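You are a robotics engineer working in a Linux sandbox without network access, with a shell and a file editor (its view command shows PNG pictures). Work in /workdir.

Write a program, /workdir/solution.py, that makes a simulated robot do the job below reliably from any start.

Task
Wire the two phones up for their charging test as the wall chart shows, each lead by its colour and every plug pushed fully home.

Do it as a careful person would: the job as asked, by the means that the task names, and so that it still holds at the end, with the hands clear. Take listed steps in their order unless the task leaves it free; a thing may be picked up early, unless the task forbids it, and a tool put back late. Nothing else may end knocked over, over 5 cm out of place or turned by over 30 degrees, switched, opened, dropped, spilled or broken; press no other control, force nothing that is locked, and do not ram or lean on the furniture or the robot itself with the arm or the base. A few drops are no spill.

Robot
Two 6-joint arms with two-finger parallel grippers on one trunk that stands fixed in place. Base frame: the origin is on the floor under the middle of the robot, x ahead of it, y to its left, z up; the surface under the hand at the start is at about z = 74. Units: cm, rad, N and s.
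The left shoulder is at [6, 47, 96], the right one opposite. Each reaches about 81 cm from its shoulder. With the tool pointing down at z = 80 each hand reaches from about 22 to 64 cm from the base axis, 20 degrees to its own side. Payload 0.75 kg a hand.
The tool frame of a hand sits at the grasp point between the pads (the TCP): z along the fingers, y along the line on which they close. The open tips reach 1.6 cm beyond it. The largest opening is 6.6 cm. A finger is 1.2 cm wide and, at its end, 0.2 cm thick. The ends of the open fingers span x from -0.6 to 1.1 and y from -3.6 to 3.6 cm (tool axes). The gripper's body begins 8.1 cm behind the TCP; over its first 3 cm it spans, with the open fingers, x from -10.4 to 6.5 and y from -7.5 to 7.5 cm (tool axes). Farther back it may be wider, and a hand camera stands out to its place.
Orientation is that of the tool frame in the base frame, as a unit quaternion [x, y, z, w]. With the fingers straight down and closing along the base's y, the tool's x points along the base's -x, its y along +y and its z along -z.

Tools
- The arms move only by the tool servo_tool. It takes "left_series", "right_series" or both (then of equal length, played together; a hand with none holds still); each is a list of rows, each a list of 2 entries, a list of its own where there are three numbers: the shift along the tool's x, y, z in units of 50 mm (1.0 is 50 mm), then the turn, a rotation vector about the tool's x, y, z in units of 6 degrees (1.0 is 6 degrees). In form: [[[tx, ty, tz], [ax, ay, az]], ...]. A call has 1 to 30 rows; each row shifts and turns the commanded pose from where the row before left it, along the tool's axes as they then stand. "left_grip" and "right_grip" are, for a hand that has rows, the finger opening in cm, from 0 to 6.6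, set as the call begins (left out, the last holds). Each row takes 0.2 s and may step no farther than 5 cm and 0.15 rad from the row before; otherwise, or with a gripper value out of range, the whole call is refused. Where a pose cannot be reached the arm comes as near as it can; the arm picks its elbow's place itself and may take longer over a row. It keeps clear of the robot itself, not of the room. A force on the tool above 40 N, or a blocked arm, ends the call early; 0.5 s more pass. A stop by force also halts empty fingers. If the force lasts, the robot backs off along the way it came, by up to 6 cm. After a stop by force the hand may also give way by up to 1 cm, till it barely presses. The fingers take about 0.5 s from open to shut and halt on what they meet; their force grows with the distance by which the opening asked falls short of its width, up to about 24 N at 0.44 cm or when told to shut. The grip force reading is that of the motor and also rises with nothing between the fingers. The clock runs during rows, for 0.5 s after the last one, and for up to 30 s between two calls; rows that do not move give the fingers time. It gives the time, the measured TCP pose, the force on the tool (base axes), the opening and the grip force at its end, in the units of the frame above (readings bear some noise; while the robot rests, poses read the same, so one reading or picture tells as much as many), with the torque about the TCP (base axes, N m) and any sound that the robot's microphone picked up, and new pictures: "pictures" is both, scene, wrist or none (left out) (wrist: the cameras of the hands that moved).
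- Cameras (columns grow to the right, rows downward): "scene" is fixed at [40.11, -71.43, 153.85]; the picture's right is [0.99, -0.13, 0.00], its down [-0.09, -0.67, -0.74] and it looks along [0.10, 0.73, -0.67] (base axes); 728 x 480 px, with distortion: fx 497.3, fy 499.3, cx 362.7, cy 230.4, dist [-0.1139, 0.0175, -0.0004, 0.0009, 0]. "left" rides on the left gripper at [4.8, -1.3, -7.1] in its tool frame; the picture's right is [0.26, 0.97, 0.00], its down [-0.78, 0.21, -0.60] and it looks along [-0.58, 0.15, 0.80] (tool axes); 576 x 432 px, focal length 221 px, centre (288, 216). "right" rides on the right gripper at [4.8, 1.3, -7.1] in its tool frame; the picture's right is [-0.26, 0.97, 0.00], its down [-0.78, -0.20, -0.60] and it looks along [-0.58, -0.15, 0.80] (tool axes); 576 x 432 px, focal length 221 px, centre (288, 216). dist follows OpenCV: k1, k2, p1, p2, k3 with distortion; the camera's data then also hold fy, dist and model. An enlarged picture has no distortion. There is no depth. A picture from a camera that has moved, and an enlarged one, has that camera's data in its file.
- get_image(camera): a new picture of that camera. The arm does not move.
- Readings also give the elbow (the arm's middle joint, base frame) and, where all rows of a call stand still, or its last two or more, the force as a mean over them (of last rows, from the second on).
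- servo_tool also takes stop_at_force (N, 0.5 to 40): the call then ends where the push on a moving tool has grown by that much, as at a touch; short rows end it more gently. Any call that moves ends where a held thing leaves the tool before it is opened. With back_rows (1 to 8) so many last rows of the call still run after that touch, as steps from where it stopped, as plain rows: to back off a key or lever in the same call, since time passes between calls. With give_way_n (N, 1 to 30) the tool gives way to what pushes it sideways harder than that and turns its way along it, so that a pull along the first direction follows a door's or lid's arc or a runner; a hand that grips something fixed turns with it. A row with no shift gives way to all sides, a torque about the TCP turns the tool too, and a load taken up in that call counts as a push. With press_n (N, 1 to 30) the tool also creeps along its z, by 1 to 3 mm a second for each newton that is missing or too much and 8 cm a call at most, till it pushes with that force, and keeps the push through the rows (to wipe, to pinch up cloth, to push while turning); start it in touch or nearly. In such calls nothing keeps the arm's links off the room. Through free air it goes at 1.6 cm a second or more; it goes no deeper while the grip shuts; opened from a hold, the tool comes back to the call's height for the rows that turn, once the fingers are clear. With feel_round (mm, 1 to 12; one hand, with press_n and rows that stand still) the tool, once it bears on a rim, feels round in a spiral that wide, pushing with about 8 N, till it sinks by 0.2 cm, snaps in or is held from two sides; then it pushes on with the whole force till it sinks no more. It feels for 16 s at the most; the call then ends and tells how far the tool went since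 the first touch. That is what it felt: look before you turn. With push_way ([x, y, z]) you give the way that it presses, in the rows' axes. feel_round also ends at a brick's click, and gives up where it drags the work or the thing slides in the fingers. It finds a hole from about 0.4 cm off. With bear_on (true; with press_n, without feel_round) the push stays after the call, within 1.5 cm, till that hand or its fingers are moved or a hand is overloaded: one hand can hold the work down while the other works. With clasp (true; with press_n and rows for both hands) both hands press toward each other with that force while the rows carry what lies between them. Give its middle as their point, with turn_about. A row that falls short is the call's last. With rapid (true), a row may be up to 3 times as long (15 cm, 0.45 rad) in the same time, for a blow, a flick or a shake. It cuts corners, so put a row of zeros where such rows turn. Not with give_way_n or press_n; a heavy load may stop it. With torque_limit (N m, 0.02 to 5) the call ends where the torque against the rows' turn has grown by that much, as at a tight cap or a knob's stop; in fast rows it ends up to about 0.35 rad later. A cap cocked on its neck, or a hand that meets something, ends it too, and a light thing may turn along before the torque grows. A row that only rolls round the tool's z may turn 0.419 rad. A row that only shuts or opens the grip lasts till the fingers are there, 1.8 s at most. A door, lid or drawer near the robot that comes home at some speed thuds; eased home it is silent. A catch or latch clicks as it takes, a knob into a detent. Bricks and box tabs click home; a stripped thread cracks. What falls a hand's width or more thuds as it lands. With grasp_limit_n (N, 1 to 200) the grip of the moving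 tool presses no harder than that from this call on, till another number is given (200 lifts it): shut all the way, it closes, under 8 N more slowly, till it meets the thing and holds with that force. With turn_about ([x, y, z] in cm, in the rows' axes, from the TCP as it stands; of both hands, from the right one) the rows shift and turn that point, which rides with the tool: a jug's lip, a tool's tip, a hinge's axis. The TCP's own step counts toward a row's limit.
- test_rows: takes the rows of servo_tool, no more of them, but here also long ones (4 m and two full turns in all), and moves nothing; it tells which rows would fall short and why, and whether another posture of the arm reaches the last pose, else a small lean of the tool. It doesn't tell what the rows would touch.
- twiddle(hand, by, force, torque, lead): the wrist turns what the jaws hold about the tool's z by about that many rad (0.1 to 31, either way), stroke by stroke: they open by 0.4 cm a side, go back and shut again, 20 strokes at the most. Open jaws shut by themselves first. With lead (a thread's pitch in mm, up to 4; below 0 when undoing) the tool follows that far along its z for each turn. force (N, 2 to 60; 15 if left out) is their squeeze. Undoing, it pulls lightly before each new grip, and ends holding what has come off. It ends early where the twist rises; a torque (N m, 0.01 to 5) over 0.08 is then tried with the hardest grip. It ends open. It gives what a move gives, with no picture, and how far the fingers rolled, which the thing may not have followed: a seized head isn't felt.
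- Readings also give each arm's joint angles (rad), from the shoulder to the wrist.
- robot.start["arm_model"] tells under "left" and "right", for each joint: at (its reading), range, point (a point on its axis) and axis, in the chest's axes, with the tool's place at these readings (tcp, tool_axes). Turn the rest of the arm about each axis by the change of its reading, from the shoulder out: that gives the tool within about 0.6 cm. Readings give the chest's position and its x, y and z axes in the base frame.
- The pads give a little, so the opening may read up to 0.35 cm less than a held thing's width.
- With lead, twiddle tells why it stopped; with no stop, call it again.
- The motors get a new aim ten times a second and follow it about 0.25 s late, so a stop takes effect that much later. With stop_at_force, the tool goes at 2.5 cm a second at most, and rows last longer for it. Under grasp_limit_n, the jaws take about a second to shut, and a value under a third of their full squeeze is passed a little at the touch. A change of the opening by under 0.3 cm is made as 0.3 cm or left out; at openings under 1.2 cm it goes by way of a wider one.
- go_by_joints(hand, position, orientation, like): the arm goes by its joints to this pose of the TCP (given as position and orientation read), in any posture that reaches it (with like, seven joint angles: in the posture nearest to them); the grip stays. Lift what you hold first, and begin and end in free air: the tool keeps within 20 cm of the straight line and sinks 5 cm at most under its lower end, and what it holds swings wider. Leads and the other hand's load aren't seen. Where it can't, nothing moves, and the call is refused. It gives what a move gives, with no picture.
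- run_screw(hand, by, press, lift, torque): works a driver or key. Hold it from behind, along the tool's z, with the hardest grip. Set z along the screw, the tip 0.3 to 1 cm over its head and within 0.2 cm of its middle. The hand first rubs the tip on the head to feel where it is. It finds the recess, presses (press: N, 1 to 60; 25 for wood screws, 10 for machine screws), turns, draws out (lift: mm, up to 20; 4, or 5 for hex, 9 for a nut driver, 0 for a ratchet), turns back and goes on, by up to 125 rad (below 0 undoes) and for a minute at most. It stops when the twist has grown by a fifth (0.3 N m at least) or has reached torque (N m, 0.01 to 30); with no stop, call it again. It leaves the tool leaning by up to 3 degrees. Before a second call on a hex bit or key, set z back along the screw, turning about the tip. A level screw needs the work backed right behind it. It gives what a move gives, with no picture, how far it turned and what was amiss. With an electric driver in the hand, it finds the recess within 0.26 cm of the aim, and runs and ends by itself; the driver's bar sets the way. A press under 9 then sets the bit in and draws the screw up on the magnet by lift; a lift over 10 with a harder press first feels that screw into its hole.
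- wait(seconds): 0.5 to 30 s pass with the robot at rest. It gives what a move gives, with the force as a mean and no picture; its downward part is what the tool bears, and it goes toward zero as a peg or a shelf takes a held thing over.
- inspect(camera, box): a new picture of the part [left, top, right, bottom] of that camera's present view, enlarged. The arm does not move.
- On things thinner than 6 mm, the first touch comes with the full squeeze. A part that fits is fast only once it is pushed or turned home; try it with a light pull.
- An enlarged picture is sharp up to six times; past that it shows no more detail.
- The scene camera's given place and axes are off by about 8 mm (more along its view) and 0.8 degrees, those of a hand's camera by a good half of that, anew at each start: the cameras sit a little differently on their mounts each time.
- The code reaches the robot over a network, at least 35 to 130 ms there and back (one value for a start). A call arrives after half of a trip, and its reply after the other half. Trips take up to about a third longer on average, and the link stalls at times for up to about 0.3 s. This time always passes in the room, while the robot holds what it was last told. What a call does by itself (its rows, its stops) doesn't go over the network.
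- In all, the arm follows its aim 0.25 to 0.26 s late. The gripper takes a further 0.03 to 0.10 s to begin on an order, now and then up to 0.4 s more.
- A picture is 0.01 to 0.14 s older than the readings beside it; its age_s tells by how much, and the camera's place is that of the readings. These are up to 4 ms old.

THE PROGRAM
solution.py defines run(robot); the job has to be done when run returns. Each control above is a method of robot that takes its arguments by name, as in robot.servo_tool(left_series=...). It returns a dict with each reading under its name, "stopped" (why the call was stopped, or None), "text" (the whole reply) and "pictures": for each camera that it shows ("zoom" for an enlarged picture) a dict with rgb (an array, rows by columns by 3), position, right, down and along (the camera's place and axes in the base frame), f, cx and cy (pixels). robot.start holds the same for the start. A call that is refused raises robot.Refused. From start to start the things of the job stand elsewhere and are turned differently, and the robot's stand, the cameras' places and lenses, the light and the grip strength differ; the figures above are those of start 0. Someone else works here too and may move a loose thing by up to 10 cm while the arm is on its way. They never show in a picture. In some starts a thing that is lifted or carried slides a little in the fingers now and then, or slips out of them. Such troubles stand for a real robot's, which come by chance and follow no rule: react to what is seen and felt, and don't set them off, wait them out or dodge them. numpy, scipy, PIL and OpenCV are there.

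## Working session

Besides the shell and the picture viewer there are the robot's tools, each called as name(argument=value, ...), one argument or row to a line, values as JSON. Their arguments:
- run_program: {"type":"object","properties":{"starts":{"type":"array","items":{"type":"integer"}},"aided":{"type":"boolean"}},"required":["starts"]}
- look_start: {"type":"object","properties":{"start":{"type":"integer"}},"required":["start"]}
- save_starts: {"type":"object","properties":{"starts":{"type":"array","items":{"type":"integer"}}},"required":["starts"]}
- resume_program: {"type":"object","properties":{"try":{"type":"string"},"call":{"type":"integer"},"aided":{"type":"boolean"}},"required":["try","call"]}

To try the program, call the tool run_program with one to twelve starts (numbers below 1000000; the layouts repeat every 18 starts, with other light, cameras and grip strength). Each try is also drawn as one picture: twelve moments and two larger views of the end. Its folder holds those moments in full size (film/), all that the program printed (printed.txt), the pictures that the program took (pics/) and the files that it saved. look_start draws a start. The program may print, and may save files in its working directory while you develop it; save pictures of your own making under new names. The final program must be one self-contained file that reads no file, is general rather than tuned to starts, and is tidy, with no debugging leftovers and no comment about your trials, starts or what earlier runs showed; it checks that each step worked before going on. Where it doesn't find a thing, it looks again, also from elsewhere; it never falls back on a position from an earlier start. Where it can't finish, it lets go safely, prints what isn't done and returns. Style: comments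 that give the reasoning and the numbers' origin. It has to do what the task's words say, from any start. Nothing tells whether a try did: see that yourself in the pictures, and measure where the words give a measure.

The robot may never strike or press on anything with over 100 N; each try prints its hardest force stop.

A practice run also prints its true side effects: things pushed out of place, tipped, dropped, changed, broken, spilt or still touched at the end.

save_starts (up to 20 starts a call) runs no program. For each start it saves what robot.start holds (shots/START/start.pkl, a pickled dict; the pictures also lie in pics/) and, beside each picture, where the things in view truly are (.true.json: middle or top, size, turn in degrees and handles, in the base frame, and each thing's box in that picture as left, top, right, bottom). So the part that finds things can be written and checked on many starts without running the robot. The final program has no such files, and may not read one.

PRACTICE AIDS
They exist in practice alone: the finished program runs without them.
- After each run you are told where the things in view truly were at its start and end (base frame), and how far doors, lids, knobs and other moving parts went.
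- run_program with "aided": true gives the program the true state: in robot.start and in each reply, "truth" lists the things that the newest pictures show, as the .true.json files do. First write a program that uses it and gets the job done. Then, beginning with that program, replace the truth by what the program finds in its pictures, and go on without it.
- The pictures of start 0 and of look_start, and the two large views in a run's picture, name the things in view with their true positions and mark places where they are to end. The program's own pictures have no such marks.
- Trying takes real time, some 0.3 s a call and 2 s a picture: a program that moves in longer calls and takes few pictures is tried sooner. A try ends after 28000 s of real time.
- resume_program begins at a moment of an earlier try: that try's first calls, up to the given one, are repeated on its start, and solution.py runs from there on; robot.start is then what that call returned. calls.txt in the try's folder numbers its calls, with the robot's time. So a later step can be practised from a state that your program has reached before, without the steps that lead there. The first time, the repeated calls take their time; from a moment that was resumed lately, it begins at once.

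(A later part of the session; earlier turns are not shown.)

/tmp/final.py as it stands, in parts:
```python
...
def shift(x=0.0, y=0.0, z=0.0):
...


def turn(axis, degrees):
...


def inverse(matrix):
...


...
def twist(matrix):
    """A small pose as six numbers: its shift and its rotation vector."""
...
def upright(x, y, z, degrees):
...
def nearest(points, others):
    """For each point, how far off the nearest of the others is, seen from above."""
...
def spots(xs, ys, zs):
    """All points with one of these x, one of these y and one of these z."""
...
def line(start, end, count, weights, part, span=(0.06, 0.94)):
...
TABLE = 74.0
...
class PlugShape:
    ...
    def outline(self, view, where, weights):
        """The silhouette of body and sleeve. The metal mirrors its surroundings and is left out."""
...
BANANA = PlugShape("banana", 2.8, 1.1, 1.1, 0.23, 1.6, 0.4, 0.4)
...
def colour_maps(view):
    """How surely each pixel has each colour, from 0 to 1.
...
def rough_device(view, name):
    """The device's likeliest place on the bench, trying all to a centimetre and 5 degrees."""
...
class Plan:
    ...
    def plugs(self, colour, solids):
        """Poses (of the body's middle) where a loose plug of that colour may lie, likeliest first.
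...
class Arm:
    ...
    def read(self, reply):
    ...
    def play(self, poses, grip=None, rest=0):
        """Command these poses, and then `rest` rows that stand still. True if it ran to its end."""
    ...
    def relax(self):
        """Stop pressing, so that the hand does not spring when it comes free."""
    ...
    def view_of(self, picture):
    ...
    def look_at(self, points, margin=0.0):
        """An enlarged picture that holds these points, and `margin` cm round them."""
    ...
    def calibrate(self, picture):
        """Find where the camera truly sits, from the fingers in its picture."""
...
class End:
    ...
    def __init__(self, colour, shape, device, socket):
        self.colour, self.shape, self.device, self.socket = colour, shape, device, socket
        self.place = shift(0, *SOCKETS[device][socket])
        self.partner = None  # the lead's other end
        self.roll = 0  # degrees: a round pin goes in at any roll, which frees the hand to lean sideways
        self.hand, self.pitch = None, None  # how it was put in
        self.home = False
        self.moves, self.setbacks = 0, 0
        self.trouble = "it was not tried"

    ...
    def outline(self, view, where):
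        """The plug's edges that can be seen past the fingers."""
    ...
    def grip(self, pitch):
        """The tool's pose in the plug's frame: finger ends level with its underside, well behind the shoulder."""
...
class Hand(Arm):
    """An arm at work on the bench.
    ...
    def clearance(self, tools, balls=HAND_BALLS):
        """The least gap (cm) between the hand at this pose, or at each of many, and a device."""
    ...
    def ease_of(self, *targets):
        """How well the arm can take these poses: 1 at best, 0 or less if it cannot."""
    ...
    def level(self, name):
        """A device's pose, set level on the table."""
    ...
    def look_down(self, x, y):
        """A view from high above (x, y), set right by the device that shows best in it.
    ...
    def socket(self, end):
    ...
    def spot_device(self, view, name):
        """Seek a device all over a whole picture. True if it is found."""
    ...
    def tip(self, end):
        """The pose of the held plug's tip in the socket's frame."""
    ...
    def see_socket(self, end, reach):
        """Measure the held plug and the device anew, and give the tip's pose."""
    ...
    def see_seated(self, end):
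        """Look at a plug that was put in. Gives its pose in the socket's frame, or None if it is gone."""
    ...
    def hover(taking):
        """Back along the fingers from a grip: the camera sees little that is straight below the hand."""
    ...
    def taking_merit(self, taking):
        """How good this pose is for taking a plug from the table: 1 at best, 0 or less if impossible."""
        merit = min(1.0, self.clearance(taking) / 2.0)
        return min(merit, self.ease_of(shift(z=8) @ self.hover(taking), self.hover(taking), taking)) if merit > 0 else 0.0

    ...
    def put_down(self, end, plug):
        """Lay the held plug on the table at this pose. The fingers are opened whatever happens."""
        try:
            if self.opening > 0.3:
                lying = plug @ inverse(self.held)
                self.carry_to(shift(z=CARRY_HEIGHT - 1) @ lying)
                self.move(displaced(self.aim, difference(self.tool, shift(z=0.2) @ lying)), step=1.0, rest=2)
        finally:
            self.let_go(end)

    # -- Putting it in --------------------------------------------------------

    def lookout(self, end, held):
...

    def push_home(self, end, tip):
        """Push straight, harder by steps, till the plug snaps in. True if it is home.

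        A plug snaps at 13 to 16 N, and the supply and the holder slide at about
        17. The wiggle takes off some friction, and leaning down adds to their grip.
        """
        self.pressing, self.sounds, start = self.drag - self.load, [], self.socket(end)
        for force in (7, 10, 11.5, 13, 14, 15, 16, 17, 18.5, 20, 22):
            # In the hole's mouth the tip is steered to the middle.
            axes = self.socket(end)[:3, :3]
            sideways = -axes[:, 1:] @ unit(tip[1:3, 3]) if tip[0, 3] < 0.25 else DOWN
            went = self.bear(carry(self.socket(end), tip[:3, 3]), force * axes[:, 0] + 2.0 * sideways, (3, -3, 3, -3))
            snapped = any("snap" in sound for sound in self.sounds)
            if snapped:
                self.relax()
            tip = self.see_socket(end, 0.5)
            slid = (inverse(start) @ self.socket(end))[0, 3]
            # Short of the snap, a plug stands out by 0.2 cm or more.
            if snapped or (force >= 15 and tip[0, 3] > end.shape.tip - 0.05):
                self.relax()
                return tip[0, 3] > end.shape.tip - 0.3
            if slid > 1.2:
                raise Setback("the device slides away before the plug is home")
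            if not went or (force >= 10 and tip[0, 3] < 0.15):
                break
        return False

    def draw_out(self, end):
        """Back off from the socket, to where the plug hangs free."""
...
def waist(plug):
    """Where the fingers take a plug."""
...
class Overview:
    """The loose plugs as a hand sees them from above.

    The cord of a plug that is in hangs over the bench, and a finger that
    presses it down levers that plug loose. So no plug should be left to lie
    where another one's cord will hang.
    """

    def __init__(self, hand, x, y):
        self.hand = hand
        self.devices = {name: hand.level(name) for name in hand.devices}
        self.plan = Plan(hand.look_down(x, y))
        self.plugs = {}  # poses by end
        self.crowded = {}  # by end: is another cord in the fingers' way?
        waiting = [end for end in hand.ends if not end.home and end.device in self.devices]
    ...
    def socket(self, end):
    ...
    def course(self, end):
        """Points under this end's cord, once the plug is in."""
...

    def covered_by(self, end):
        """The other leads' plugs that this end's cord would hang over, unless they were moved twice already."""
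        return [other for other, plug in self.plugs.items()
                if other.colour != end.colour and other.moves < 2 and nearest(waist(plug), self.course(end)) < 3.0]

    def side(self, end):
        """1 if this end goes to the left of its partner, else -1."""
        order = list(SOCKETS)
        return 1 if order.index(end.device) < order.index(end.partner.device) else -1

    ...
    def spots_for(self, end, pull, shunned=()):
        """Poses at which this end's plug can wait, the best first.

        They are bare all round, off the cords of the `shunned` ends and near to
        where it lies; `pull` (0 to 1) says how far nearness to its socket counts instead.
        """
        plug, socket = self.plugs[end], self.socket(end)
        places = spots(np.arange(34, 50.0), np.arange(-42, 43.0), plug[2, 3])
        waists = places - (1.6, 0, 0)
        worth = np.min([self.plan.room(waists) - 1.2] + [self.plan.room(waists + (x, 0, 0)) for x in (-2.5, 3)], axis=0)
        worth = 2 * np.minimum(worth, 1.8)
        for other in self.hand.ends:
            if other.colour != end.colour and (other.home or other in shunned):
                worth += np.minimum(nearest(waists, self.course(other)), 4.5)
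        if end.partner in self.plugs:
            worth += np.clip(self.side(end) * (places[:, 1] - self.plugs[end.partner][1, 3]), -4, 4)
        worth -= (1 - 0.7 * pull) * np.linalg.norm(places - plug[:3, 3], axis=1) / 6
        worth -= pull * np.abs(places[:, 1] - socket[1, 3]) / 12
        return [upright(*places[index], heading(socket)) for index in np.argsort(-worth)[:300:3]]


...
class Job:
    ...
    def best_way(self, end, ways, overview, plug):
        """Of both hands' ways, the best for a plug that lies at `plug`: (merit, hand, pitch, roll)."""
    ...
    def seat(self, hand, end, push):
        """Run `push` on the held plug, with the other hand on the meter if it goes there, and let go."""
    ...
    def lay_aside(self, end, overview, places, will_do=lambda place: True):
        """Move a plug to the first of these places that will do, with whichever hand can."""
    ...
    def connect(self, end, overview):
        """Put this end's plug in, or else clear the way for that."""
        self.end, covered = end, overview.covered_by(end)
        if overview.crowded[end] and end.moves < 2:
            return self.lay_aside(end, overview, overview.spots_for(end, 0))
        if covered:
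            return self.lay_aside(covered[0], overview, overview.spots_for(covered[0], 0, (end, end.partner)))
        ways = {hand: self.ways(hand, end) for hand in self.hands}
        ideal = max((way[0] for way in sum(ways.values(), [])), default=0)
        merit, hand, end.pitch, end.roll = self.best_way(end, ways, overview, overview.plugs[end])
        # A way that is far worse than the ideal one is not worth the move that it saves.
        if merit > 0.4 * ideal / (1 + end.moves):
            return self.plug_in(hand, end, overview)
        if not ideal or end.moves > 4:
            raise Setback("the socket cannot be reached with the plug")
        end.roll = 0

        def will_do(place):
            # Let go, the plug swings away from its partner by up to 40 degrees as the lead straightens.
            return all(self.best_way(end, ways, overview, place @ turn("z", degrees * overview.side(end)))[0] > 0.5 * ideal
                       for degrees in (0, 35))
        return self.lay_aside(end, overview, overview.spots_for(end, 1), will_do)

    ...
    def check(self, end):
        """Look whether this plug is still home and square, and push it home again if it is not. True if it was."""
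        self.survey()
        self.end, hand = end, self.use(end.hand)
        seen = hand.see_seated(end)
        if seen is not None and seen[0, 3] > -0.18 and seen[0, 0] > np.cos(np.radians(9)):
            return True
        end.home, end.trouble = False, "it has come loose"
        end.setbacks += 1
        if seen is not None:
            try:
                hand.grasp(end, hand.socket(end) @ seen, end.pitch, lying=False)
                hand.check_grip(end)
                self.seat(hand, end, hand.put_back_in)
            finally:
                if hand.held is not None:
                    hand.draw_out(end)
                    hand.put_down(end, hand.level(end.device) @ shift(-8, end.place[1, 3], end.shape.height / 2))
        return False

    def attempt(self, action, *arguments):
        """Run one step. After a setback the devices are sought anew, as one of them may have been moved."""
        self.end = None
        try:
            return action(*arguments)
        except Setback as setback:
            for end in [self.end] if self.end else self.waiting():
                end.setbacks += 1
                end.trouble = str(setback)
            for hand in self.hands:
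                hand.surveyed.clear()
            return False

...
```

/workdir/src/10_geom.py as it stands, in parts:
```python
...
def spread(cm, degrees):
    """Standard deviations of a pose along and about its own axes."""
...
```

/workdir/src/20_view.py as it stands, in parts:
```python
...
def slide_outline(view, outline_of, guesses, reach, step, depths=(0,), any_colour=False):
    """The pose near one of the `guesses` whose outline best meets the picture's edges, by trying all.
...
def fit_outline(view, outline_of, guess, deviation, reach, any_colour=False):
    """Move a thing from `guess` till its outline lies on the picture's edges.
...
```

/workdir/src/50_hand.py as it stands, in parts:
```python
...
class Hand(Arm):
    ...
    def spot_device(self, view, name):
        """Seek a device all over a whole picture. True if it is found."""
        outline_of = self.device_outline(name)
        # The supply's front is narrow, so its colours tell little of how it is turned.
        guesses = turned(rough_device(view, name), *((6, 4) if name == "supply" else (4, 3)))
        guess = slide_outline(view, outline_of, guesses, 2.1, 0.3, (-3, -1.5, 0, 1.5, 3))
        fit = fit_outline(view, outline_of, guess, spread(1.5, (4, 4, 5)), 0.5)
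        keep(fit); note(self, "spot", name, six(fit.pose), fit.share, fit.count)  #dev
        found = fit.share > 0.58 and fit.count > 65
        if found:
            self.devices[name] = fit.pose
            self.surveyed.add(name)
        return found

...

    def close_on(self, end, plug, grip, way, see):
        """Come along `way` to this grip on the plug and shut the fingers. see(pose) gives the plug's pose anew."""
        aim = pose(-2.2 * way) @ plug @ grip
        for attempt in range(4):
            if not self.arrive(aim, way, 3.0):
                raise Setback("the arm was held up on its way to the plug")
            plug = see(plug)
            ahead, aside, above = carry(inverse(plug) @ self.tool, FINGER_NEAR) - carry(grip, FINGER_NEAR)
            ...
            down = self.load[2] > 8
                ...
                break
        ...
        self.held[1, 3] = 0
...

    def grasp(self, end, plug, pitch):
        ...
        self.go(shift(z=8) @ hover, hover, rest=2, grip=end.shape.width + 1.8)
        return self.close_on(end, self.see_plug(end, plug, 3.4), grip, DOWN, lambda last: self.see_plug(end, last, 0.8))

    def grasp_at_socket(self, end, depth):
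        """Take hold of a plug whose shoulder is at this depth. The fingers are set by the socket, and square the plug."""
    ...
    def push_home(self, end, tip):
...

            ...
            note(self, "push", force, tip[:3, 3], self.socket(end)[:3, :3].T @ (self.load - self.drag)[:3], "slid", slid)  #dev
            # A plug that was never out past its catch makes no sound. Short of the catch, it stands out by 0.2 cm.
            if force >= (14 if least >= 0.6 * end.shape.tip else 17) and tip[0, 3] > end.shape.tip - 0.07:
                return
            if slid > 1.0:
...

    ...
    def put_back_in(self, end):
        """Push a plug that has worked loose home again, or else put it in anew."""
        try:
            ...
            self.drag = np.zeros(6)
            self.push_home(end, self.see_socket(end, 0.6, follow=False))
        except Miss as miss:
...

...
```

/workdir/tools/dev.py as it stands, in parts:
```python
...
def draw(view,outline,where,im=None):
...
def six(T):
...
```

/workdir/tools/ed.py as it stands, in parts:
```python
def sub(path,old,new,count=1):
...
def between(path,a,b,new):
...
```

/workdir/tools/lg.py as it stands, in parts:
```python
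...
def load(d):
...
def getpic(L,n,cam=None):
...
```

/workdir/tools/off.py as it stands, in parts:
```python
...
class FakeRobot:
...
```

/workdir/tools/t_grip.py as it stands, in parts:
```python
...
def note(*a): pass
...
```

```bash
cd /workdir && python3 tools/top.py && cat tools/dev.py tools/sm.sh tools/ed.py tools/build.sh tools/final.sh
```

```text
(1560, 1380, 3)

# ---- dev only ----
import pickle, sys
np.set_printoptions(precision=2, suppress=True, linewidth=170)
class Log:
    def __init__(self,robot):
        self.r=robot; self.start=robot.start; self.Refused=robot.Refused
        self.f=open('log.pkl','wb'); self.n=0; self.truth={}
        self._put('start',{},robot.start)
    def _put(self,name,kw,rep):
        d={k:v for k,v in rep.items() if k!='pictures'}
        if rep.get('truth'): self.truth=rep['truth']
        d['pictures']={c:{a:(b if a!='rgb' else cv2.imencode('.png',b)[1]) for a,b in p.items()} for c,p in (rep.get('pictures') or {}).items()}
        for p in (rep.get('pictures') or {}).values(): p['call']=self.n
        pickle.dump((self.n,name,kw,d),self.f); self.f.flush()
    def __getattr__(self,name):
        def call(**kw):
            dump_state(self.n)
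            rep=getattr(self.r,name)(**kw); self.n+=1; self._put(name,kw,rep)
            odd=[l for l in rep.get('text','').split('\n') if l and not l.startswith(('left_','right_','chest','clock','left joints','right joints')) and 'times; it has' not in l and name=='servo_tool']
            odd=[l[:110] for l in odd if not l.startswith('stops so far')]
            if odd and LOGF: print(f'   [{self.n}]',odd,file=LOGF,flush=True)
            return rep
        return call
_vinit=View.__init__
def _vi(self,picture,*a):
    _vinit(self,picture,*a); self.call=picture.get('call',-1)
View.__init__=_vi
def draw(view,outline,where,im=None):
    im=view.rgb.astype('u1').copy() if im is None else im
    if not len(outline.points): return im
    px,nr=normals_in(view,carry(where,outline.points),outline.tangents@where[:3,:3].T)
    ok=view.inside(px)
    if not ok.any(): return im
    off,found=find_edges(view,px[ok],nr[ok],outline.weights[ok],2.5)
    for u,o,f in zip(px[ok],off,found):
        cv2.circle(im,(int(u[0]*16),int(u[1]*16)),18,(0,255,255) if f and abs(o)<1.2 else (255,0,255),-1,cv2.LINE_AA,4)
    return im
_fit=fit_outline
DRAWN={}
def fit_outline(view,outline_of,*a,**k):
    f=_fit(view,outline_of,*a,**k); f.dbg=([view],outline_of); return f
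def keep(f,tag=''):
    views,outline_of=f.dbg
    for v in views:
        im=DRAWN[v.call]=draw(v,outline_of(v,f.pose),f.pose,DRAWN.get(v.call)); 
        import os; os.makedirs('dbg',exist_ok=True); cv2.imwrite(f'dbg/{v.call:04d}.jpg',im[...,::-1],[1,92])
def six(T):
    t=twist(T); return f'{t[:3]} {np.degrees(t[3:]).round(1)}'
def resumed(robot,run):
    """dev: make a resumed robot.start look like a full start"""
    import glob
    first=pickle.load(open(glob.glob(f'/workdir/runs/{run:03d}_*')[0]+'/log.pkl','rb'))[3]
    for p in first['pictures'].values(): p['rgb']=cv2.imdecode(p['rgb'],1)
    now=dict(robot.start); robot=Log(robot); robot.start=first
    arms={h:Arm(robot,h) for h in('left','right')}
    for h,a in arms.items(): a.calibrate(first['pictures'][h]); a.read(now); a.aim=a.tool
    return robot,arms
LOGF=None
def note(arm,*a):
    global LOGF
    LOGF=LOGF or open('notes.txt','w')
    print(arm.robot.n,arm.side[0].upper(),*[round(x,2) if isinstance(x,float) else x for x in a],file=LOGF,flush=True)
def finish(robot):
    robot.get_image(camera='scene')

JOB=None; STATEF=None
_jinit=Job.__init__
def _ji(self,robot):
    global JOB
    _jinit(self,robot); JOB=self
Job.__init__=_ji
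def dump_state(n,path='states.pkl'):
    global STATEF
    if JOB is None: return
    STATEF=STATEF or open(path,'wb')
    pickle.dump((n,[{k:v for k,v in h.__dict__.items() if k not in('robot','chain','reply','twin','ends')} for h in JOB.hands],[(e.home,e.roll,e.hand and e.hand.side,e.pitch,e.moves) for e in JOB.ends]),STATEF); STATEF.flush()
def resume_job(robot,run,call):
    import glob
    d=glob.glob(f'/workdir/runs/{run}')[0]
    first=pickle.load(open(d+'/log.pkl','rb'))[3]
    for p in first['pictures'].values(): p['rgb']=cv2.imdecode(p['rgb'],1)
    now=dict(robot.start); robot=Log(robot); robot.start=first
    job=Job(robot); f=open(d+'/states.pkl','rb')
    while True:
        n,hs,homes=pickle.load(f)
        if n==call: break
    for h,st in zip(job.hands,hs): h.__dict__.update(st); h.read(now)
    for e,o in zip(job.ends,homes): e.home,e.roll,side,e.pitch,e.moves=o; e.hand=side and job.hands[side=='right']
    return robot,job
def tr(robot,*keys):
    return [(t['name'][:11],t['centre'],t.get('yaw'),t.get('tilt')) for t in robot.truth if any(k in t['name'] for k in keys) and 'lead' not in t['name']]
#!/bin/bash
# sm.sh RUN START [pattern]: short summary of a try
grep -E "${3:-PLAN|ASIDE|SETBACK|\[[0-9]+\] \[.(stop|heard: [^s])|lost|opening|True$}" /workdir/runs/$(printf %03d $1)_start$2/notes.txt | grep -v loose | sed -e "s/banana plug into//; s/USB plug into//; s/'//g; s/  */ /g" | cut -c1-130
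def sub(path,old,new,count=1):
    s=open(path).read(); assert s.count(old)>=1,(path,old[:60]); assert count!=1 or s.count(old)==1,(path,old[:60],s.count(old))
    open(path,'w').write(s.replace(old,new))
def between(path,a,b,new):
    s=open(path).read(); i=s.index(a); j=s.index(b,i); open(path,'w').write(s[:i]+new+s[j:])
G,V,S,F,A,H,O,J=['/workdir/src/'+n for n in('10_geom.py','20_view.py','30_shapes.py','35_finding.py','40_arm.py','50_hand.py','55_overview.py','60_job.py')]
#!/bin/bash
cd /workdir; cat src/[0-9]*.py tools/dev.py "$@" > solution.py
python3 -m py_compile solution.py
#!/bin/bash
cd /workdir; cat src/[0-9]*.py | grep -v '#dev$' > ${1:-solution.py}; python3 -m py_compile ${1:-solution.py}; python3 tools/lint.py ${1:-solution.py}
```

View /workdir/view/a.png

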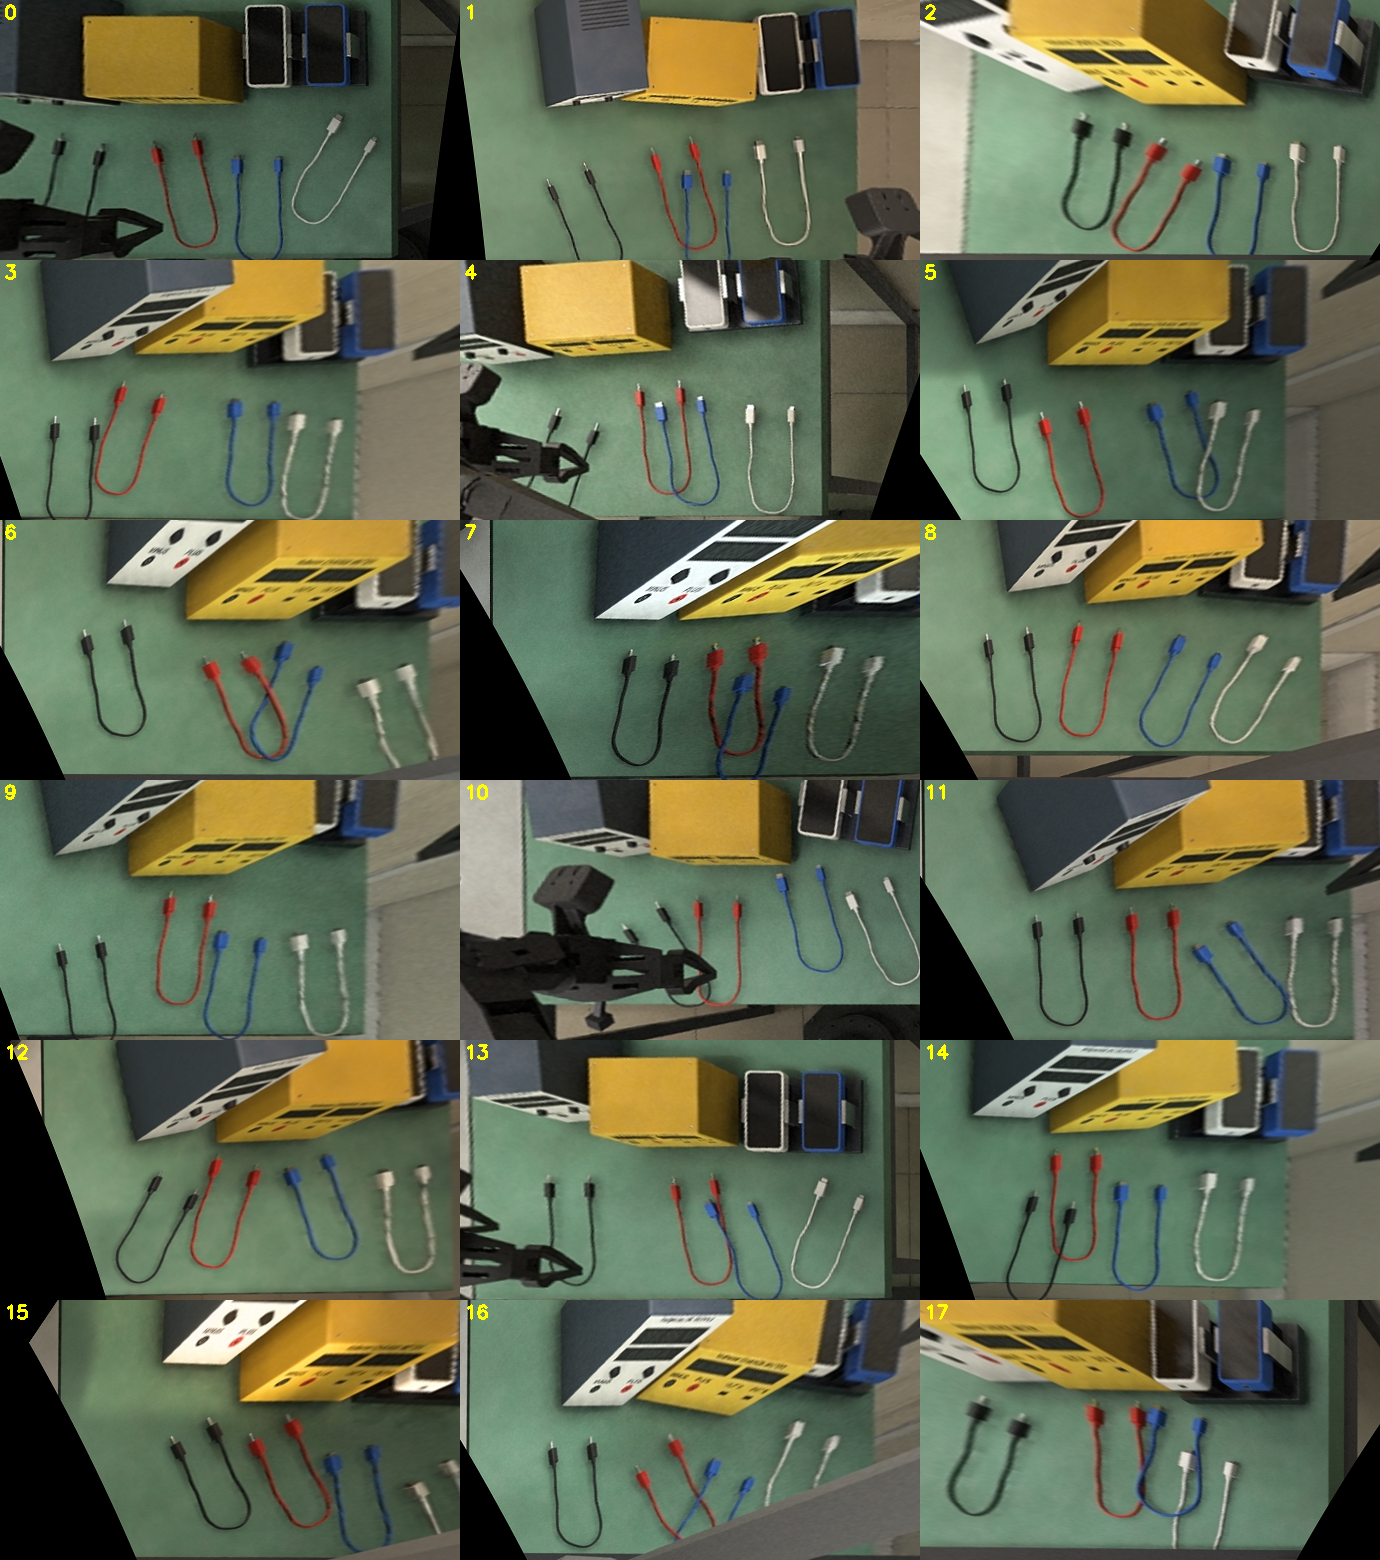

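```bash
cd /workdir && cat > /tmp/e1.py <<'EOF'
exec(open('/workdir/tools/ed.py').read())
# End: wing
sub(H,'''        self.partner = None  # the lead's other end
''','''        self.partner = None  # the lead's other end
        self.wing = 1 if shape is BANANA else -1  # its lead hangs to the left of the meter's middle, or to the right
''')
# push_home fallback
sub(H,'''    def push_home(self, end, tip):
        """Push straight, harder by steps, till the plug is heard to snap in.

        A plug snaps at 13 to 16 N, and the supply and the holder slide at about
        17. The wiggle takes off some friction, and leaning down adds to their grip.
        """''','''    def push_home(self, end, tip, enough=17):
        """Push straight, harder by steps, till the plug is heard to snap in, or is seen home under `enough` N.

        A plug snaps at 13 to 16 N, and the supply and the holder slide at about
        17. The wiggle takes off some friction, and leaning down adds to their grip.
        """''')
sub(H,'''            # A plug that was never out past its catch makes no sound. Short of the catch, it stands out by 0.2 cm.
            if force >= (14 if least >= 0.6 * end.shape.tip else 17) and tip[0, 3] > end.shape.tip - 0.07:
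''','''            # Short of its catch, a plug stands out by 0.2 cm.
            if force >= enough and tip[0, 3] > end.shape.tip - 0.07:
''')
sub(H,'''        """Push a plug that has worked loose home again, or else put it in anew."""''',
'''        """Push a plug that has worked loose home, or else put it in anew. If it was never past its catch, it is silent."""''')
sub(H,'''self.push_home(end, self.see_socket(end, 0.6, follow=False))''','''self.push_home(end, self.see_socket(end, 0.6, follow=False), 14)''')
# job
sub(J,'''        finally:
            if not end.home:
                hand.draw_out(end)
            if hold''','''        finally:
            hand.relax()
            if not end.home:
                hand.draw_out(end)
            if hold''')
between(J,'''        seen = hand.see_seated(end)''','''    def attempt(''','''        depths = []
        for seen in (hand.see_seated(end, higher) for higher in (0, 3)):
            if seen is not None:
                # A USB plug that is home has 0.15 cm and some degrees of play.
                if seen[0, 3] > -0.22 and seen[0, 0] > np.cos(np.radians(9)):
                    return True
                depths.append(seen[0, 3])
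        end.trouble = "it has come loose"
        end.setbacks += 1
        if depths:
            hand.grasp_at_socket(end, np.mean(depths))
        end.home = False
        try:
            if depths:
                self.seat(hand, end, hand.put_back_in)
        finally:
            if hand.held is not None:
                hand.put_down(end, hand.level(end.device) @ shift(-8, end.place[1, 3], end.shape.height / 2))
        return False

''')
sub(J,'''        self.end, covered = end, overview.covered_by(end)
''','''        self.end, covered, tangle = end, overview.covered_by(end), overview.tangle()
        if tangle:
            upper = overview.upper(*tangle)
            return self.lay_aside(upper, overview, overview.spots_for(upper, 0))
''')
# overview
sub(O,'''    where another one's cord will hang.
    """''','''    where another one's cord will hang. And a lead of the left wing must not
    get linked with one of the right: they are too short for that.
    """''')
between(O,'''    def covered_by(''','''    def side(''','''    def beyond(self, end, y):
        """The loose plugs of the other wing that this end would be past, or abreast of, at y."""
        return [other for other, plug in self.plugs.items() if other.wing != end.wing and end.wing * (y - plug[1, 3]) < 1]

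    def tangle(self):
        """Two ends, of the left and of the right wing, whose plugs lie past each other; or None."""
        return next(((end, other) for end, plug in self.plugs.items() for other in self.beyond(end, plug[1, 3])
                     if end.wing > 0 and end.moves + other.moves < 2), None)

    def upper(self, first, second):
        """Of two ends whose leads cross, the one that is on top: it can be lifted back across the other.

        The lead beneath shows as two pieces that touch the other's colour.
        """
        x, y, _ = (self.plugs[first] + self.plugs[second])[:3, 3] / 2
        self.hand.look_down(26, y)
        colours = colour_maps(self.hand.look_at(spots((x - 22, x - 3), (y - 8, y + 8), TABLE)))
        masks, pieces = [(colours[end.colour] > 0.5).astype(np.uint8) for end in (first, second)], []
        for own, other in (masks, masks[::-1]):
            _, labels, sizes, _ = cv2.connectedComponentsWithStats(own)
            touching = np.unique(labels[own & cv2.dilate(other, np.ones((11, 11))) > 0])
            pieces.append(np.sum(sizes[touching, cv2.CC_STAT_AREA] > 60))
        note(self.hand, "UPPER", first, second, pieces)  #dev
        return first if pieces[0] < pieces[1] else second

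    def covered_by(self, end):
        """The other leads' plugs that this end's cord would hang over or shut in, unless moved twice already."""
        shut_in = self.beyond(end, self.socket(end)[1, 3])
        return [other for other, plug in self.plugs.items() if other.colour != end.colour and other.moves < 2
                and (other in shut_in or nearest(waist(plug), self.course(end)) < 3.0)]

''')
sub(O,'''                worth += np.minimum(nearest(waists, self.course(other)), 4.5)
''','''                worth += np.minimum(nearest(waists, self.course(other)), 4.5)
            if other.wing != end.wing and (other in self.plugs or other in shunned):
                y = (self.socket(other) if other in shunned else self.plugs[other])[1, 3]
                worth += 2 * np.clip(end.wing * (places[:, 1] - y), -3, 3)
''')
sub(O,'''        They are bare all round, off the cords of the `shunned` ends and near to
        where it lies; `pull` (0 to 1) says how far nearness to its socket counts instead.''','''        They are bare all round, off the cords of the `shunned` ends, on its own wing and near
        to where it lies; `pull` (0 to 1) says how far nearness to its socket counts instead.''')
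EOF
python3 /tmp/e1.py && tools/final.sh /tmp/final.py; cat tools/t_find.py tools/off.py
```

```text
exec(open('/workdir/tools/off.py').read())
import time
NAMES={'meter':('charge meter',7),'supply':('bench supply',9.3),'holder':('phone holder',7.6)}
def box_solid(lo,hi): return np.c_[np.vstack([np.eye(3),-np.eye(3)]),np.r_[-np.array(hi),lo]]
BOX={'meter':((0,-10,0),(14,10,9.6)),'supply':((0,-6.3,0),(19.6,6.3,15)),'holder':((0,-11,0),(15.2,11,4.7))}
for s in range(18,30):
    L=load(f'runs/010_start{s}'); T={}
    for l in L:
        for t in l[3].get('truth') or []: T[(t['name'],round(t['centre'][1]/3))]=t
    T=list(T.values()); st=dict(L[0][3],pictures={h:getpic(L,0,h) for h in('left','right')})
    for h,n0,n1 in(('left',3,5),('right',8,10)):
        a=Arm(FakeRobot(st),h); a.calibrate(st['pictures'][h]); v=a.view_of(getpic(L,n1)); out=f'{s} {h:5}'; sol=[]
        for d in (('supply','meter') if h=='left' else ('meter','holder')):
            t0=time.time(); r=rough_device(v,d); t=[t for t in T if t['name']==NAMES[d][0]][0]; tp=upright(*t['centre'][:2],74,t['yaw']+90)@shift(-NAMES[d][1])
            fn=lambda view,where:DEVICE_OUTLINES[d][~view.behind_fingers(carry(where,DEVICE_OUTLINES[d].points),.12)]
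            g=slide_outline(v,fn,r,2.1,.3,(-3,-1.5,0,1.5,3),range(-24,25,6) if d=='supply' else range(-12,13,4)); f=fit_outline([v],fn,g,spread(1.5,(4,4,5)),.5); r=f.pose; out+=f' ({f.share():.2f} {f.count()} {time.time()-t0:.1f}s z{r[2,3]-74:.1f})'
            e=twist(inverse(tp)@r); out+=f' {d} {e[0]:.1f},{e[1]:.1f},{np.degrees(e[5]):.0f}'; sol.append((box_solid(*BOX[d]),r))
        v=a.view_of(getpic(L,n0))
        for c in (('black','red') if h=='left' else ('blue','white')):
            out+=f' | {c}'
            for p in rough_plugs(v,c,sol)[:3]:
                t=min([t for t in T if t['name'].startswith(c) and 'plug' in t['name']],key=lambda t:np.linalg.norm(t['centre']-p[:3,3])); d=np.linalg.norm(t['centre']-p[:3,3])
                out+=f' [{p[3,0]:.2f} {d:.1f} {heading(p)-t["yaw"]-90:.0f}]' if d<4.5 else f' X{p[3,0]:.2f}@{p[0,3]:.0f},{p[1,3]:.0f}'
        print(out)
"""offline: exec the solution + dev helpers"""
import sys,glob; sys.path.insert(0,'/workdir/tools')
exec(''.join(open(f).read() for f in sorted(glob.glob('/workdir/src/[0-9]*.py'))+['/workdir/tools/dev.py']))
from lg import load,getpic; from mont import mont
class FakeRobot:
    def __init__(s,start): s.start=startbash: tools/final.sh: Permission denied
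```

```bash
cd /workdir && cat > /tmp/e2.py <<'EOF'
exec(open('/workdir/tools/ed.py').read())
sub(O,'''labels[own & cv2.dilate(other, np.ones((11, 11))) > 0]''','''labels[own * cv2.dilate(other, np.ones((11, 11))) > 0]''')
between(O,'''        for other in self.hand.ends:
            if other.colour != end.colour and (other.home''','''        if end.partner in self.plugs:''','''        for other in self.hand.ends:
            limits = [self.plugs[other][1, 3]] if other in self.plugs else []
            if other.colour != end.colour and other.device in self.devices and (other.home or other in shunned):
                worth += np.minimum(nearest(waists, self.course(other)), 4.5)
                limits.append(self.socket(other)[1, 3])
            for y in limits if other.wing != end.wing else ():
                worth += 2 * np.clip(end.wing * (places[:, 1] - y), -3, 3)
''')
EOF
python3 /tmp/e2.py && bash tools/final.sh /tmp/final.py
cat > tools/t_find.py <<'EOF'
exec(open('/workdir/tools/off.py').read())
import time
NAMES={'meter':('charge meter',7),'supply':('bench supply',9.3),'holder':('phone holder',7.6)}
res=[]
def keep(f): res.append(f)
def note(*a): pass
for s in range(18,30):
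    L=load(f'runs/010_start{s}'); T={}
    for l in L:
        for t in l[3].get('truth') or []: T[(t['name'],round(t['centre'][1]/3))]=t
    T=list(T.values()); st=dict(L[0][3],pictures={h:getpic(L,0,h) for h in('left','right')})
    out=f'{s}'
    for h,n0,n1 in(('left',3,5),('right',8,10)):
        a=Hand(FakeRobot(st),h,[]); a.calibrate(st['pictures'][h]); v=a.view_of(getpic(L,n1))
        for d in (('supply','meter') if h=='left' else ('meter','holder')):
            t0=time.time(); a.spot_device(v,d); f=res[-1]; t=[t for t in T if t['name']==NAMES[d][0]][0]; tp=upright(*t['centre'][:2],74,t['yaw']+90)@shift(-NAMES[d][1])
            e=twist(inverse(tp)@f.pose); out+=f' | {d[0]} {f.share:.2f} {f.count} {e[0]:.1f},{e[1]:.1f},{np.degrees(e[5]):.0f}'
    print(out)
EOF
python3 tools/t_find.py
```

```text
undefined set()
unused [] []
attrs never read set()
self-attrs undefined set()
 unused in close_on {'end'}
long [386, 707, 1123, 1191, 1235, 1267, 1402, 1551, 1792]
18 | s 0.88 113 1.3,0.0,-0 | m 0.93 186 1.6,-0.1,-1 | m 0.97 199 0.8,0.4,2 | h 0.91 193 0.9,0.3,2
19 | s 0.88 123 -0.8,0.6,1 | m 0.93 183 0.1,0.4,2 | m 0.93 191 0.4,-0.4,2 | h 0.79 166 0.3,-0.6,2
20 | s 0.91 172 0.3,1.7,4 | m 0.94 193 1.5,1.3,4 | m 0.93 192 1.1,1.3,1 | h 0.80 150 0.3,1.9,2
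21 | s 0.91 162 -1.8,0.0,4 | m 0.93 191 -0.0,-0.1,3 | m 0.94 177 1.9,-0.3,2 | h 0.91 197 1.8,-0.7,2
22 | s 0.91 60 2.9,-1.8,-4 | m 0.92 177 2.3,-1.6,-5 | m 0.96 198 -0.6,-0.1,2 | h 0.85 186 0.0,-0.2,2
23 | s 0.83 115 -0.6,-1.9,-0 | m 0.94 193 -0.1,-2.0,-1 | m 0.97 199 -0.9,0.9,0 | h 0.90 196 -1.3,0.6,1
24 | s 0.90 149 -0.8,-0.3,-1 | m 0.96 198 -0.4,-0.4,-1 | m 0.96 197 -0.0,0.6,3 | h 0.81 166 0.1,0.7,2
25 | s 0.92 166 -1.9,2.4,7 | m 0.94 193 1.2,2.3,7 | m 0.92 190 -0.6,0.9,-3 | h 0.79 168 -2.2,0.8,-2
26 | s 0.92 96 1.7,1.1,0 | m 0.90 150 2.1,0.9,1 | m 0.94 190 0.1,-0.3,-1 | h 0.88 185 -1.0,-0.5,-1
27 | s 0.89 47 1.7,1.1,1 | m 0.92 190 1.8,1.1,-0 | m 0.96 181 -0.2,0.3,-5 | h 0.61 134 -4.9,-0.5,-8
28 | s 0.91 172 0.1,0.1,1 | m 0.92 181 0.9,-0.4,0 | m 0.93 186 -0.1,1.9,-1 | h 0.76 137 -3.1,2.1,-4
29 | s 0.91 153 0.4,-2.7,-3 | m 0.92 183 0.4,-2.5,-3 | m 0.94 193 0.6,-1.8,-3 | h 0.83 161 -1.3,-1.6,-3
```

```bash
cd /workdir && cat > /tmp/t1.py <<'EOF'
exec(open('/workdir/tools/off.py').read())
res=[]
def keep(f): res.append(f)
def note(*a): pass
ims=[]
for s in (27,28,19,25):
    L=load(f'runs/010_start{s}')
    st=dict(L[0][3],pictures={h:getpic(L,0,h) for h in('left','right')})
    a=Hand(FakeRobot(st),'right',[]); a.calibrate(st['pictures']['right']); v=a.view_of(getpic(L,10))
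    a.spot_device(v,'holder'); f=res[-1]; r=rough_device(v,'holder')
    print(s,six(r),six(f.pose),f.share)
    im=draw(v,f.dbg[1](v,f.pose),f.pose)
    ims.append(im)
im=np.vstack([np.hstack(ims[:2]),np.hstack(ims[2:])]); cv2.imwrite('view/a.png',cv2.resize(im,None,fx=1.3,fy=1.3)[...,::-1])
EOF
python3 /tmp/t1.py
```

```text
27 [ 54. -13.  74.] [  0.   0. -15.] [ 52.87 -14.02  74.13] [  1.5   2.7 -11.8] 0.6146788990825688
28 [ 56. -30.  74.] [  0.   0. -15.] [ 54.72 -30.22  74.28] [  1.    2.5 -12.7] 0.7611111111111111
19 [ 56. -20.  74.] [ 0.  0. 10.] [ 54.98 -20.2   74.75] [-1.6  1.6  7.4] 0.7867298578199052
25 [ 47. -27.  74.] [ 0.  0. -5.] [ 47.72 -28.25  72.2 ] [ 4.5  3.1 -3.8] 0.7850467289719626
```

View /workdir/view/a.png

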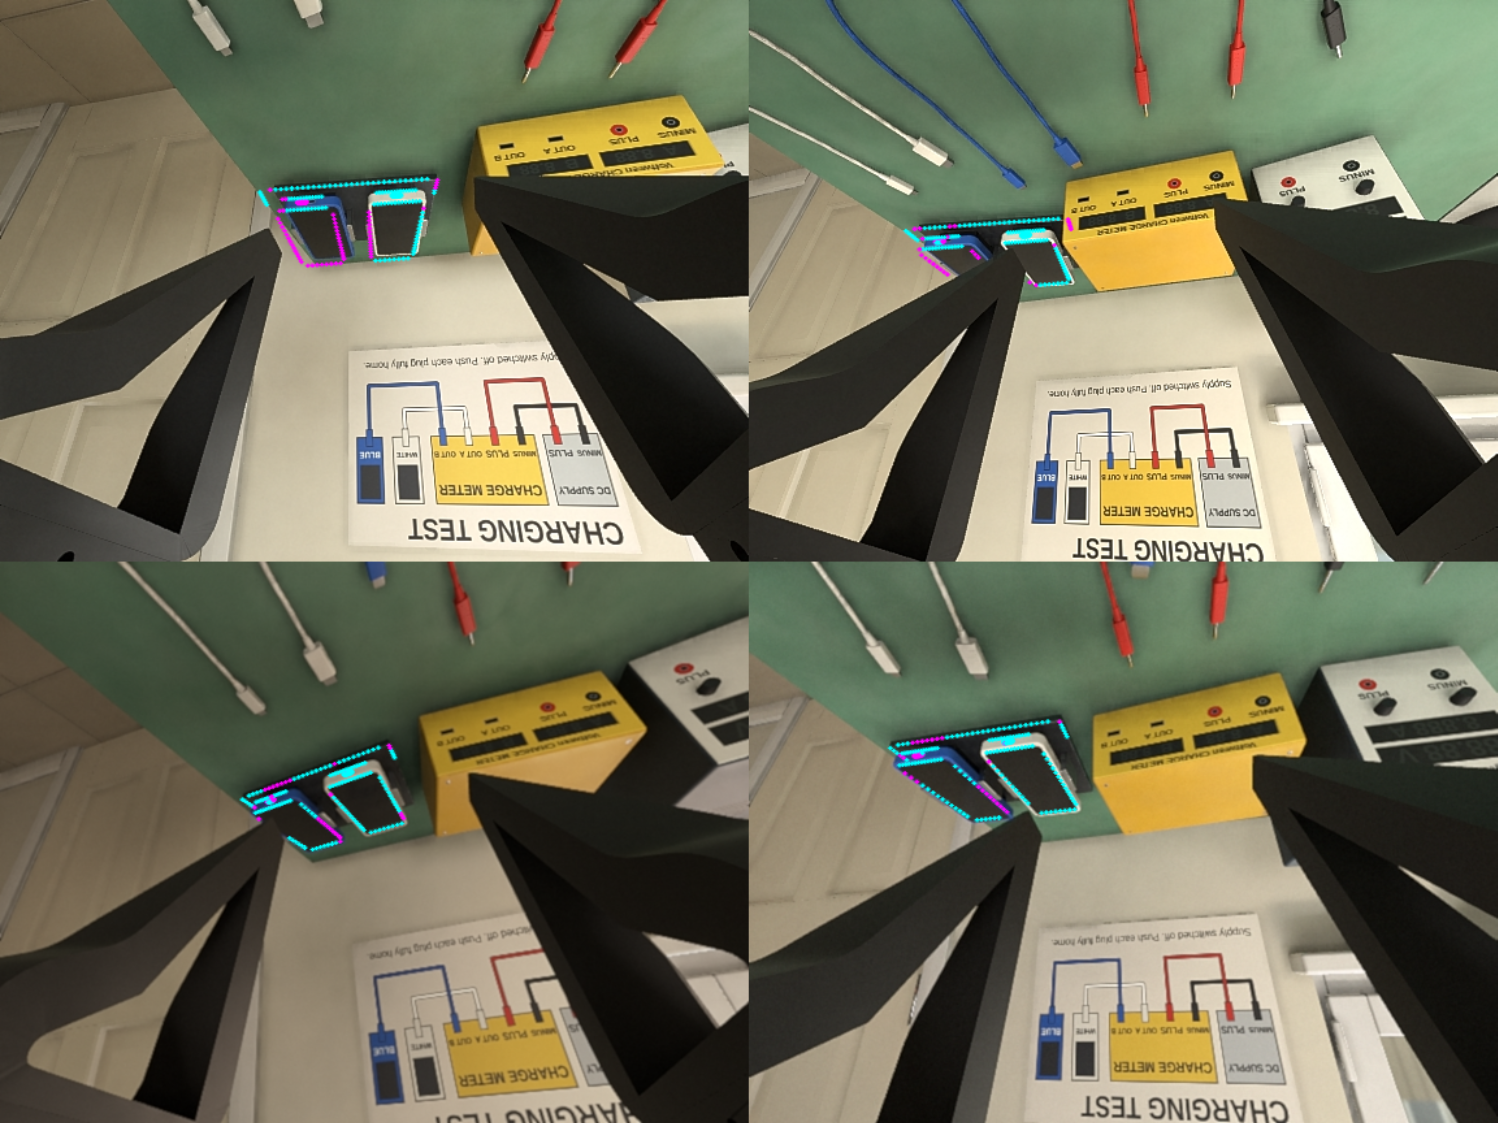

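```bash
cd /workdir && cat > /tmp/e3.py <<'EOF'
exec(open('/workdir/tools/ed.py').read())
sub(H,'''        guess = slide_outline(view, outline_of, guesses, 2.1, 0.3, (-3, -1.5, 0, 1.5, 3))
        fit = fit_outline(view, outline_of, guess, spread(1.5, (4, 4, 5)), 0.5)
''','''        # The distance is the least sure, so the fit is begun from several.
        starts = [slide_outline(view, outline_of, guesses, 2.1, 0.3, [depth]) for depth in (0, -1.5, 1.5, -3, 3, 4.5)]
        fit = max((fit_outline(view, outline_of, start, spread(1.5, (4, 4, 5)), 0.5) for start in starts),
                  key=lambda fit: fit.share)
''')
EOF
python3 /tmp/e3.py; time python3 tools/t_find.py
```

```text
18 | s 0.88 113 1.3,0.0,-0 | m 0.93 187 1.6,-0.1,-1 | m 0.97 199 0.8,0.4,1 | h 0.91 193 0.9,0.2,2
19 | s 0.88 123 -0.8,0.6,1 | m 0.93 183 0.1,0.4,2 | m 0.93 191 0.3,-0.5,2 | h 0.80 169 0.6,-0.7,2
20 | s 0.91 172 0.3,1.7,4 | m 0.94 193 1.5,1.3,4 | m 0.93 192 1.1,1.3,1 | h 0.80 152 1.6,1.0,-1
21 | s 0.91 162 -1.8,-0.0,4 | m 0.93 191 -0.0,-0.1,3 | m 0.94 177 1.9,-0.4,2 | h 0.91 197 1.9,-0.7,2
22 | s 0.91 60 2.9,-1.8,-4 | m 0.92 178 2.4,-1.6,-5 | m 0.96 198 -0.7,-0.1,2 | h 0.87 190 0.1,-0.2,2
23 | s 0.83 115 -0.7,-1.9,-0 | m 0.94 193 -0.1,-2.0,-1 | m 0.97 199 -0.9,0.9,0 | h 0.90 197 -1.2,0.6,1
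24 | s 0.90 149 -0.8,-0.3,-1 | m 0.96 198 -0.4,-0.4,-1 | m 0.96 198 -0.1,0.6,2 | h 0.83 170 0.4,0.5,2
25 | s 0.92 166 -1.9,2.3,7 | m 0.94 193 1.2,2.4,7 | m 0.92 190 -0.6,0.9,-3 | h 0.79 169 -2.1,0.7,-2
26 | s 0.92 97 1.9,1.2,1 | m 0.90 150 2.1,0.9,1 | m 0.94 190 0.1,-0.3,-1 | h 0.90 189 -0.9,-0.6,-1
27 | s 0.91 48 2.6,1.7,2 | m 0.92 190 1.8,1.1,-0 | m 0.97 181 -0.3,0.2,-5 | h 0.97 211 -2.5,-0.2,-4
28 | s 0.91 172 0.1,0.1,1 | m 0.93 182 0.8,-0.2,1 | m 0.94 187 -0.1,1.9,-1 | h 0.89 161 -1.3,1.7,-1
29 | s 0.91 153 0.4,-2.7,-3 | m 0.92 183 0.5,-2.6,-4 | m 0.94 194 0.6,-1.8,-3 | h 0.87 171 -0.9,-1.9,-3
real	0m25.667s
user	0m30.491s
sys	0m0.744s
```

```bash
cd /workdir && bash tools/final.sh /tmp/final.py | tail -1; awk 'length>120 {print NR": "$0}' /tmp/final.py
```

```text
long [386, 707, 1125, 1193, 1237, 1269, 1404, 1553, 1794]
386:         self.rim = line((-length, radius - width / 2, height / 2), (-length, width / 2 - radius, height / 2), 14, 0.0, "rim")
707:         """1 for a posture well off the joints' limits, the stretched elbow and the straight wrist; 0 or less at them."""
1125:         start = slide_outline(view, lambda *where: end.outline(*where) + end.shape.rim, guesses, 0.5, 0.05, (-0.4, 0, 0.4),
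1193:         return min(merit, self.ease_of(shift(z=8) @ self.hover(taking), self.hover(taking), taking)) if merit > 0 else 0.0
1237:         """Take hold of a plug whose shoulder is at this depth. The fingers are set by the socket, and square the plug."""
1269:         way = [max((tool @ turn("y", degrees) for degrees in (0, 10, 20)), key=lambda tipped: min(0.3, self.ease_of(tipped)))
1404:         """Push a plug that has worked loose home, or else put it in anew. If it was never past its catch, it is silent."""
1553:         return [other for other, plug in self.plugs.items() if other.wing != end.wing and end.wing * (y - plug[1, 3]) < 1]
1794:             return all(self.best_way(end, ways, overview, place @ turn("z", degrees * overview.side(end)))[0] > 0.5 * ideal
```

```bash
cd /workdir && cat > /tmp/e4.py <<'EOF'
exec(open('/workdir/tools/ed.py').read())
sub(S,'''        self.rim = line((-length, radius - width / 2, height / 2), (-length, width / 2 - radius, height / 2), 14, 0.0, "rim")''',
'''        flat = width / 2 - radius
        self.rim = line((-length, -flat, height / 2), (-length, flat, height / 2), 14, 0.0, "rim")''')
sub(A,'''"""1 for a posture well off the joints' limits, the stretched elbow and the straight wrist; 0 or less at them."""''',
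'''"""1 well off the joints' limits, the stretched elbow and the straight wrist; 0 or less at them."""''')
sub(H,'''        start = slide_outline(view, lambda *where: end.outline(*where) + end.shape.rim, guesses, 0.5, 0.05, (-0.4, 0, 0.4),
                              any_colour=True)''','''        start = slide_outline(view, lambda *where: end.outline(*where) + end.shape.rim, guesses, 0.5, 0.05,
                              (-0.4, 0, 0.4), any_colour=True)''')
sub(H,'''        merit = min(1.0, self.clearance(taking) / 2.0)
        return min(merit, self.ease_of(shift(z=8) @ self.hover(taking), self.hover(taking), taking)) if merit > 0 else 0.0''',
'''        merit, hover = min(1.0, self.clearance(taking) / 2.0), self.hover(taking)
        return min(merit, self.ease_of(shift(z=8) @ hover, hover, taking)) if merit > 0 else 0.0''')
sub(H,'''"""Take hold of a plug whose shoulder is at this depth. The fingers are set by the socket, and square the plug."""''',
'''"""Take hold of a plug whose shoulder is at this depth. Set by the socket, the fingers square the plug."""''')
sub(H,'''        way = [max((tool @ turn("y", degrees) for degrees in (0, 10, 20)), key=lambda tipped: min(0.3, self.ease_of(tipped)))
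               for tool in way[:-1]]''','''        way = [max((tool @ turn("y", degrees) for degrees in (0, 10, 20)),
                   key=lambda tipped: min(0.3, self.ease_of(tipped))) for tool in way[:-1]]''')
sub(H,'''"""Push a plug that has worked loose home, or else put it in anew. If it was never past its catch, it is silent."""''',
'''"""Push a loosened plug home, or else put it in anew. One that was not out past its catch makes no sound."""''')
sub(O,'''        return [other for other, plug in self.plugs.items() if other.wing != end.wing and end.wing * (y - plug[1, 3]) < 1]''',
'''        return [other for other, plug in self.plugs.items()
                if other.wing != end.wing and end.wing * (y - plug[1, 3]) < 1]''')
sub(J,'''            return all(self.best_way(end, ways, overview, place @ turn("z", degrees * overview.side(end)))[0] > 0.5 * ideal
                       for degrees in (0, 35))''','''            swung = place @ turn("z", 35 * overview.side(end))
            return all(self.best_way(end, ways, overview, plug)[0] > 0.5 * ideal for plug in (place, swung))''')
sub(H,'def close_on(self, end, plug, grip, way, see):','def close_on(self, plug, grip, way, see):')
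sub(H,'self.close_on(end, ','self.close_on(',2)
EOF
python3 /tmp/e4.py && bash tools/final.sh /tmp/final.py && bash tools/build.sh && cp -r src old/src_028
```

```text
undefined set()
unused [] []
attrs never read set()
self-attrs undefined set()
long []
```

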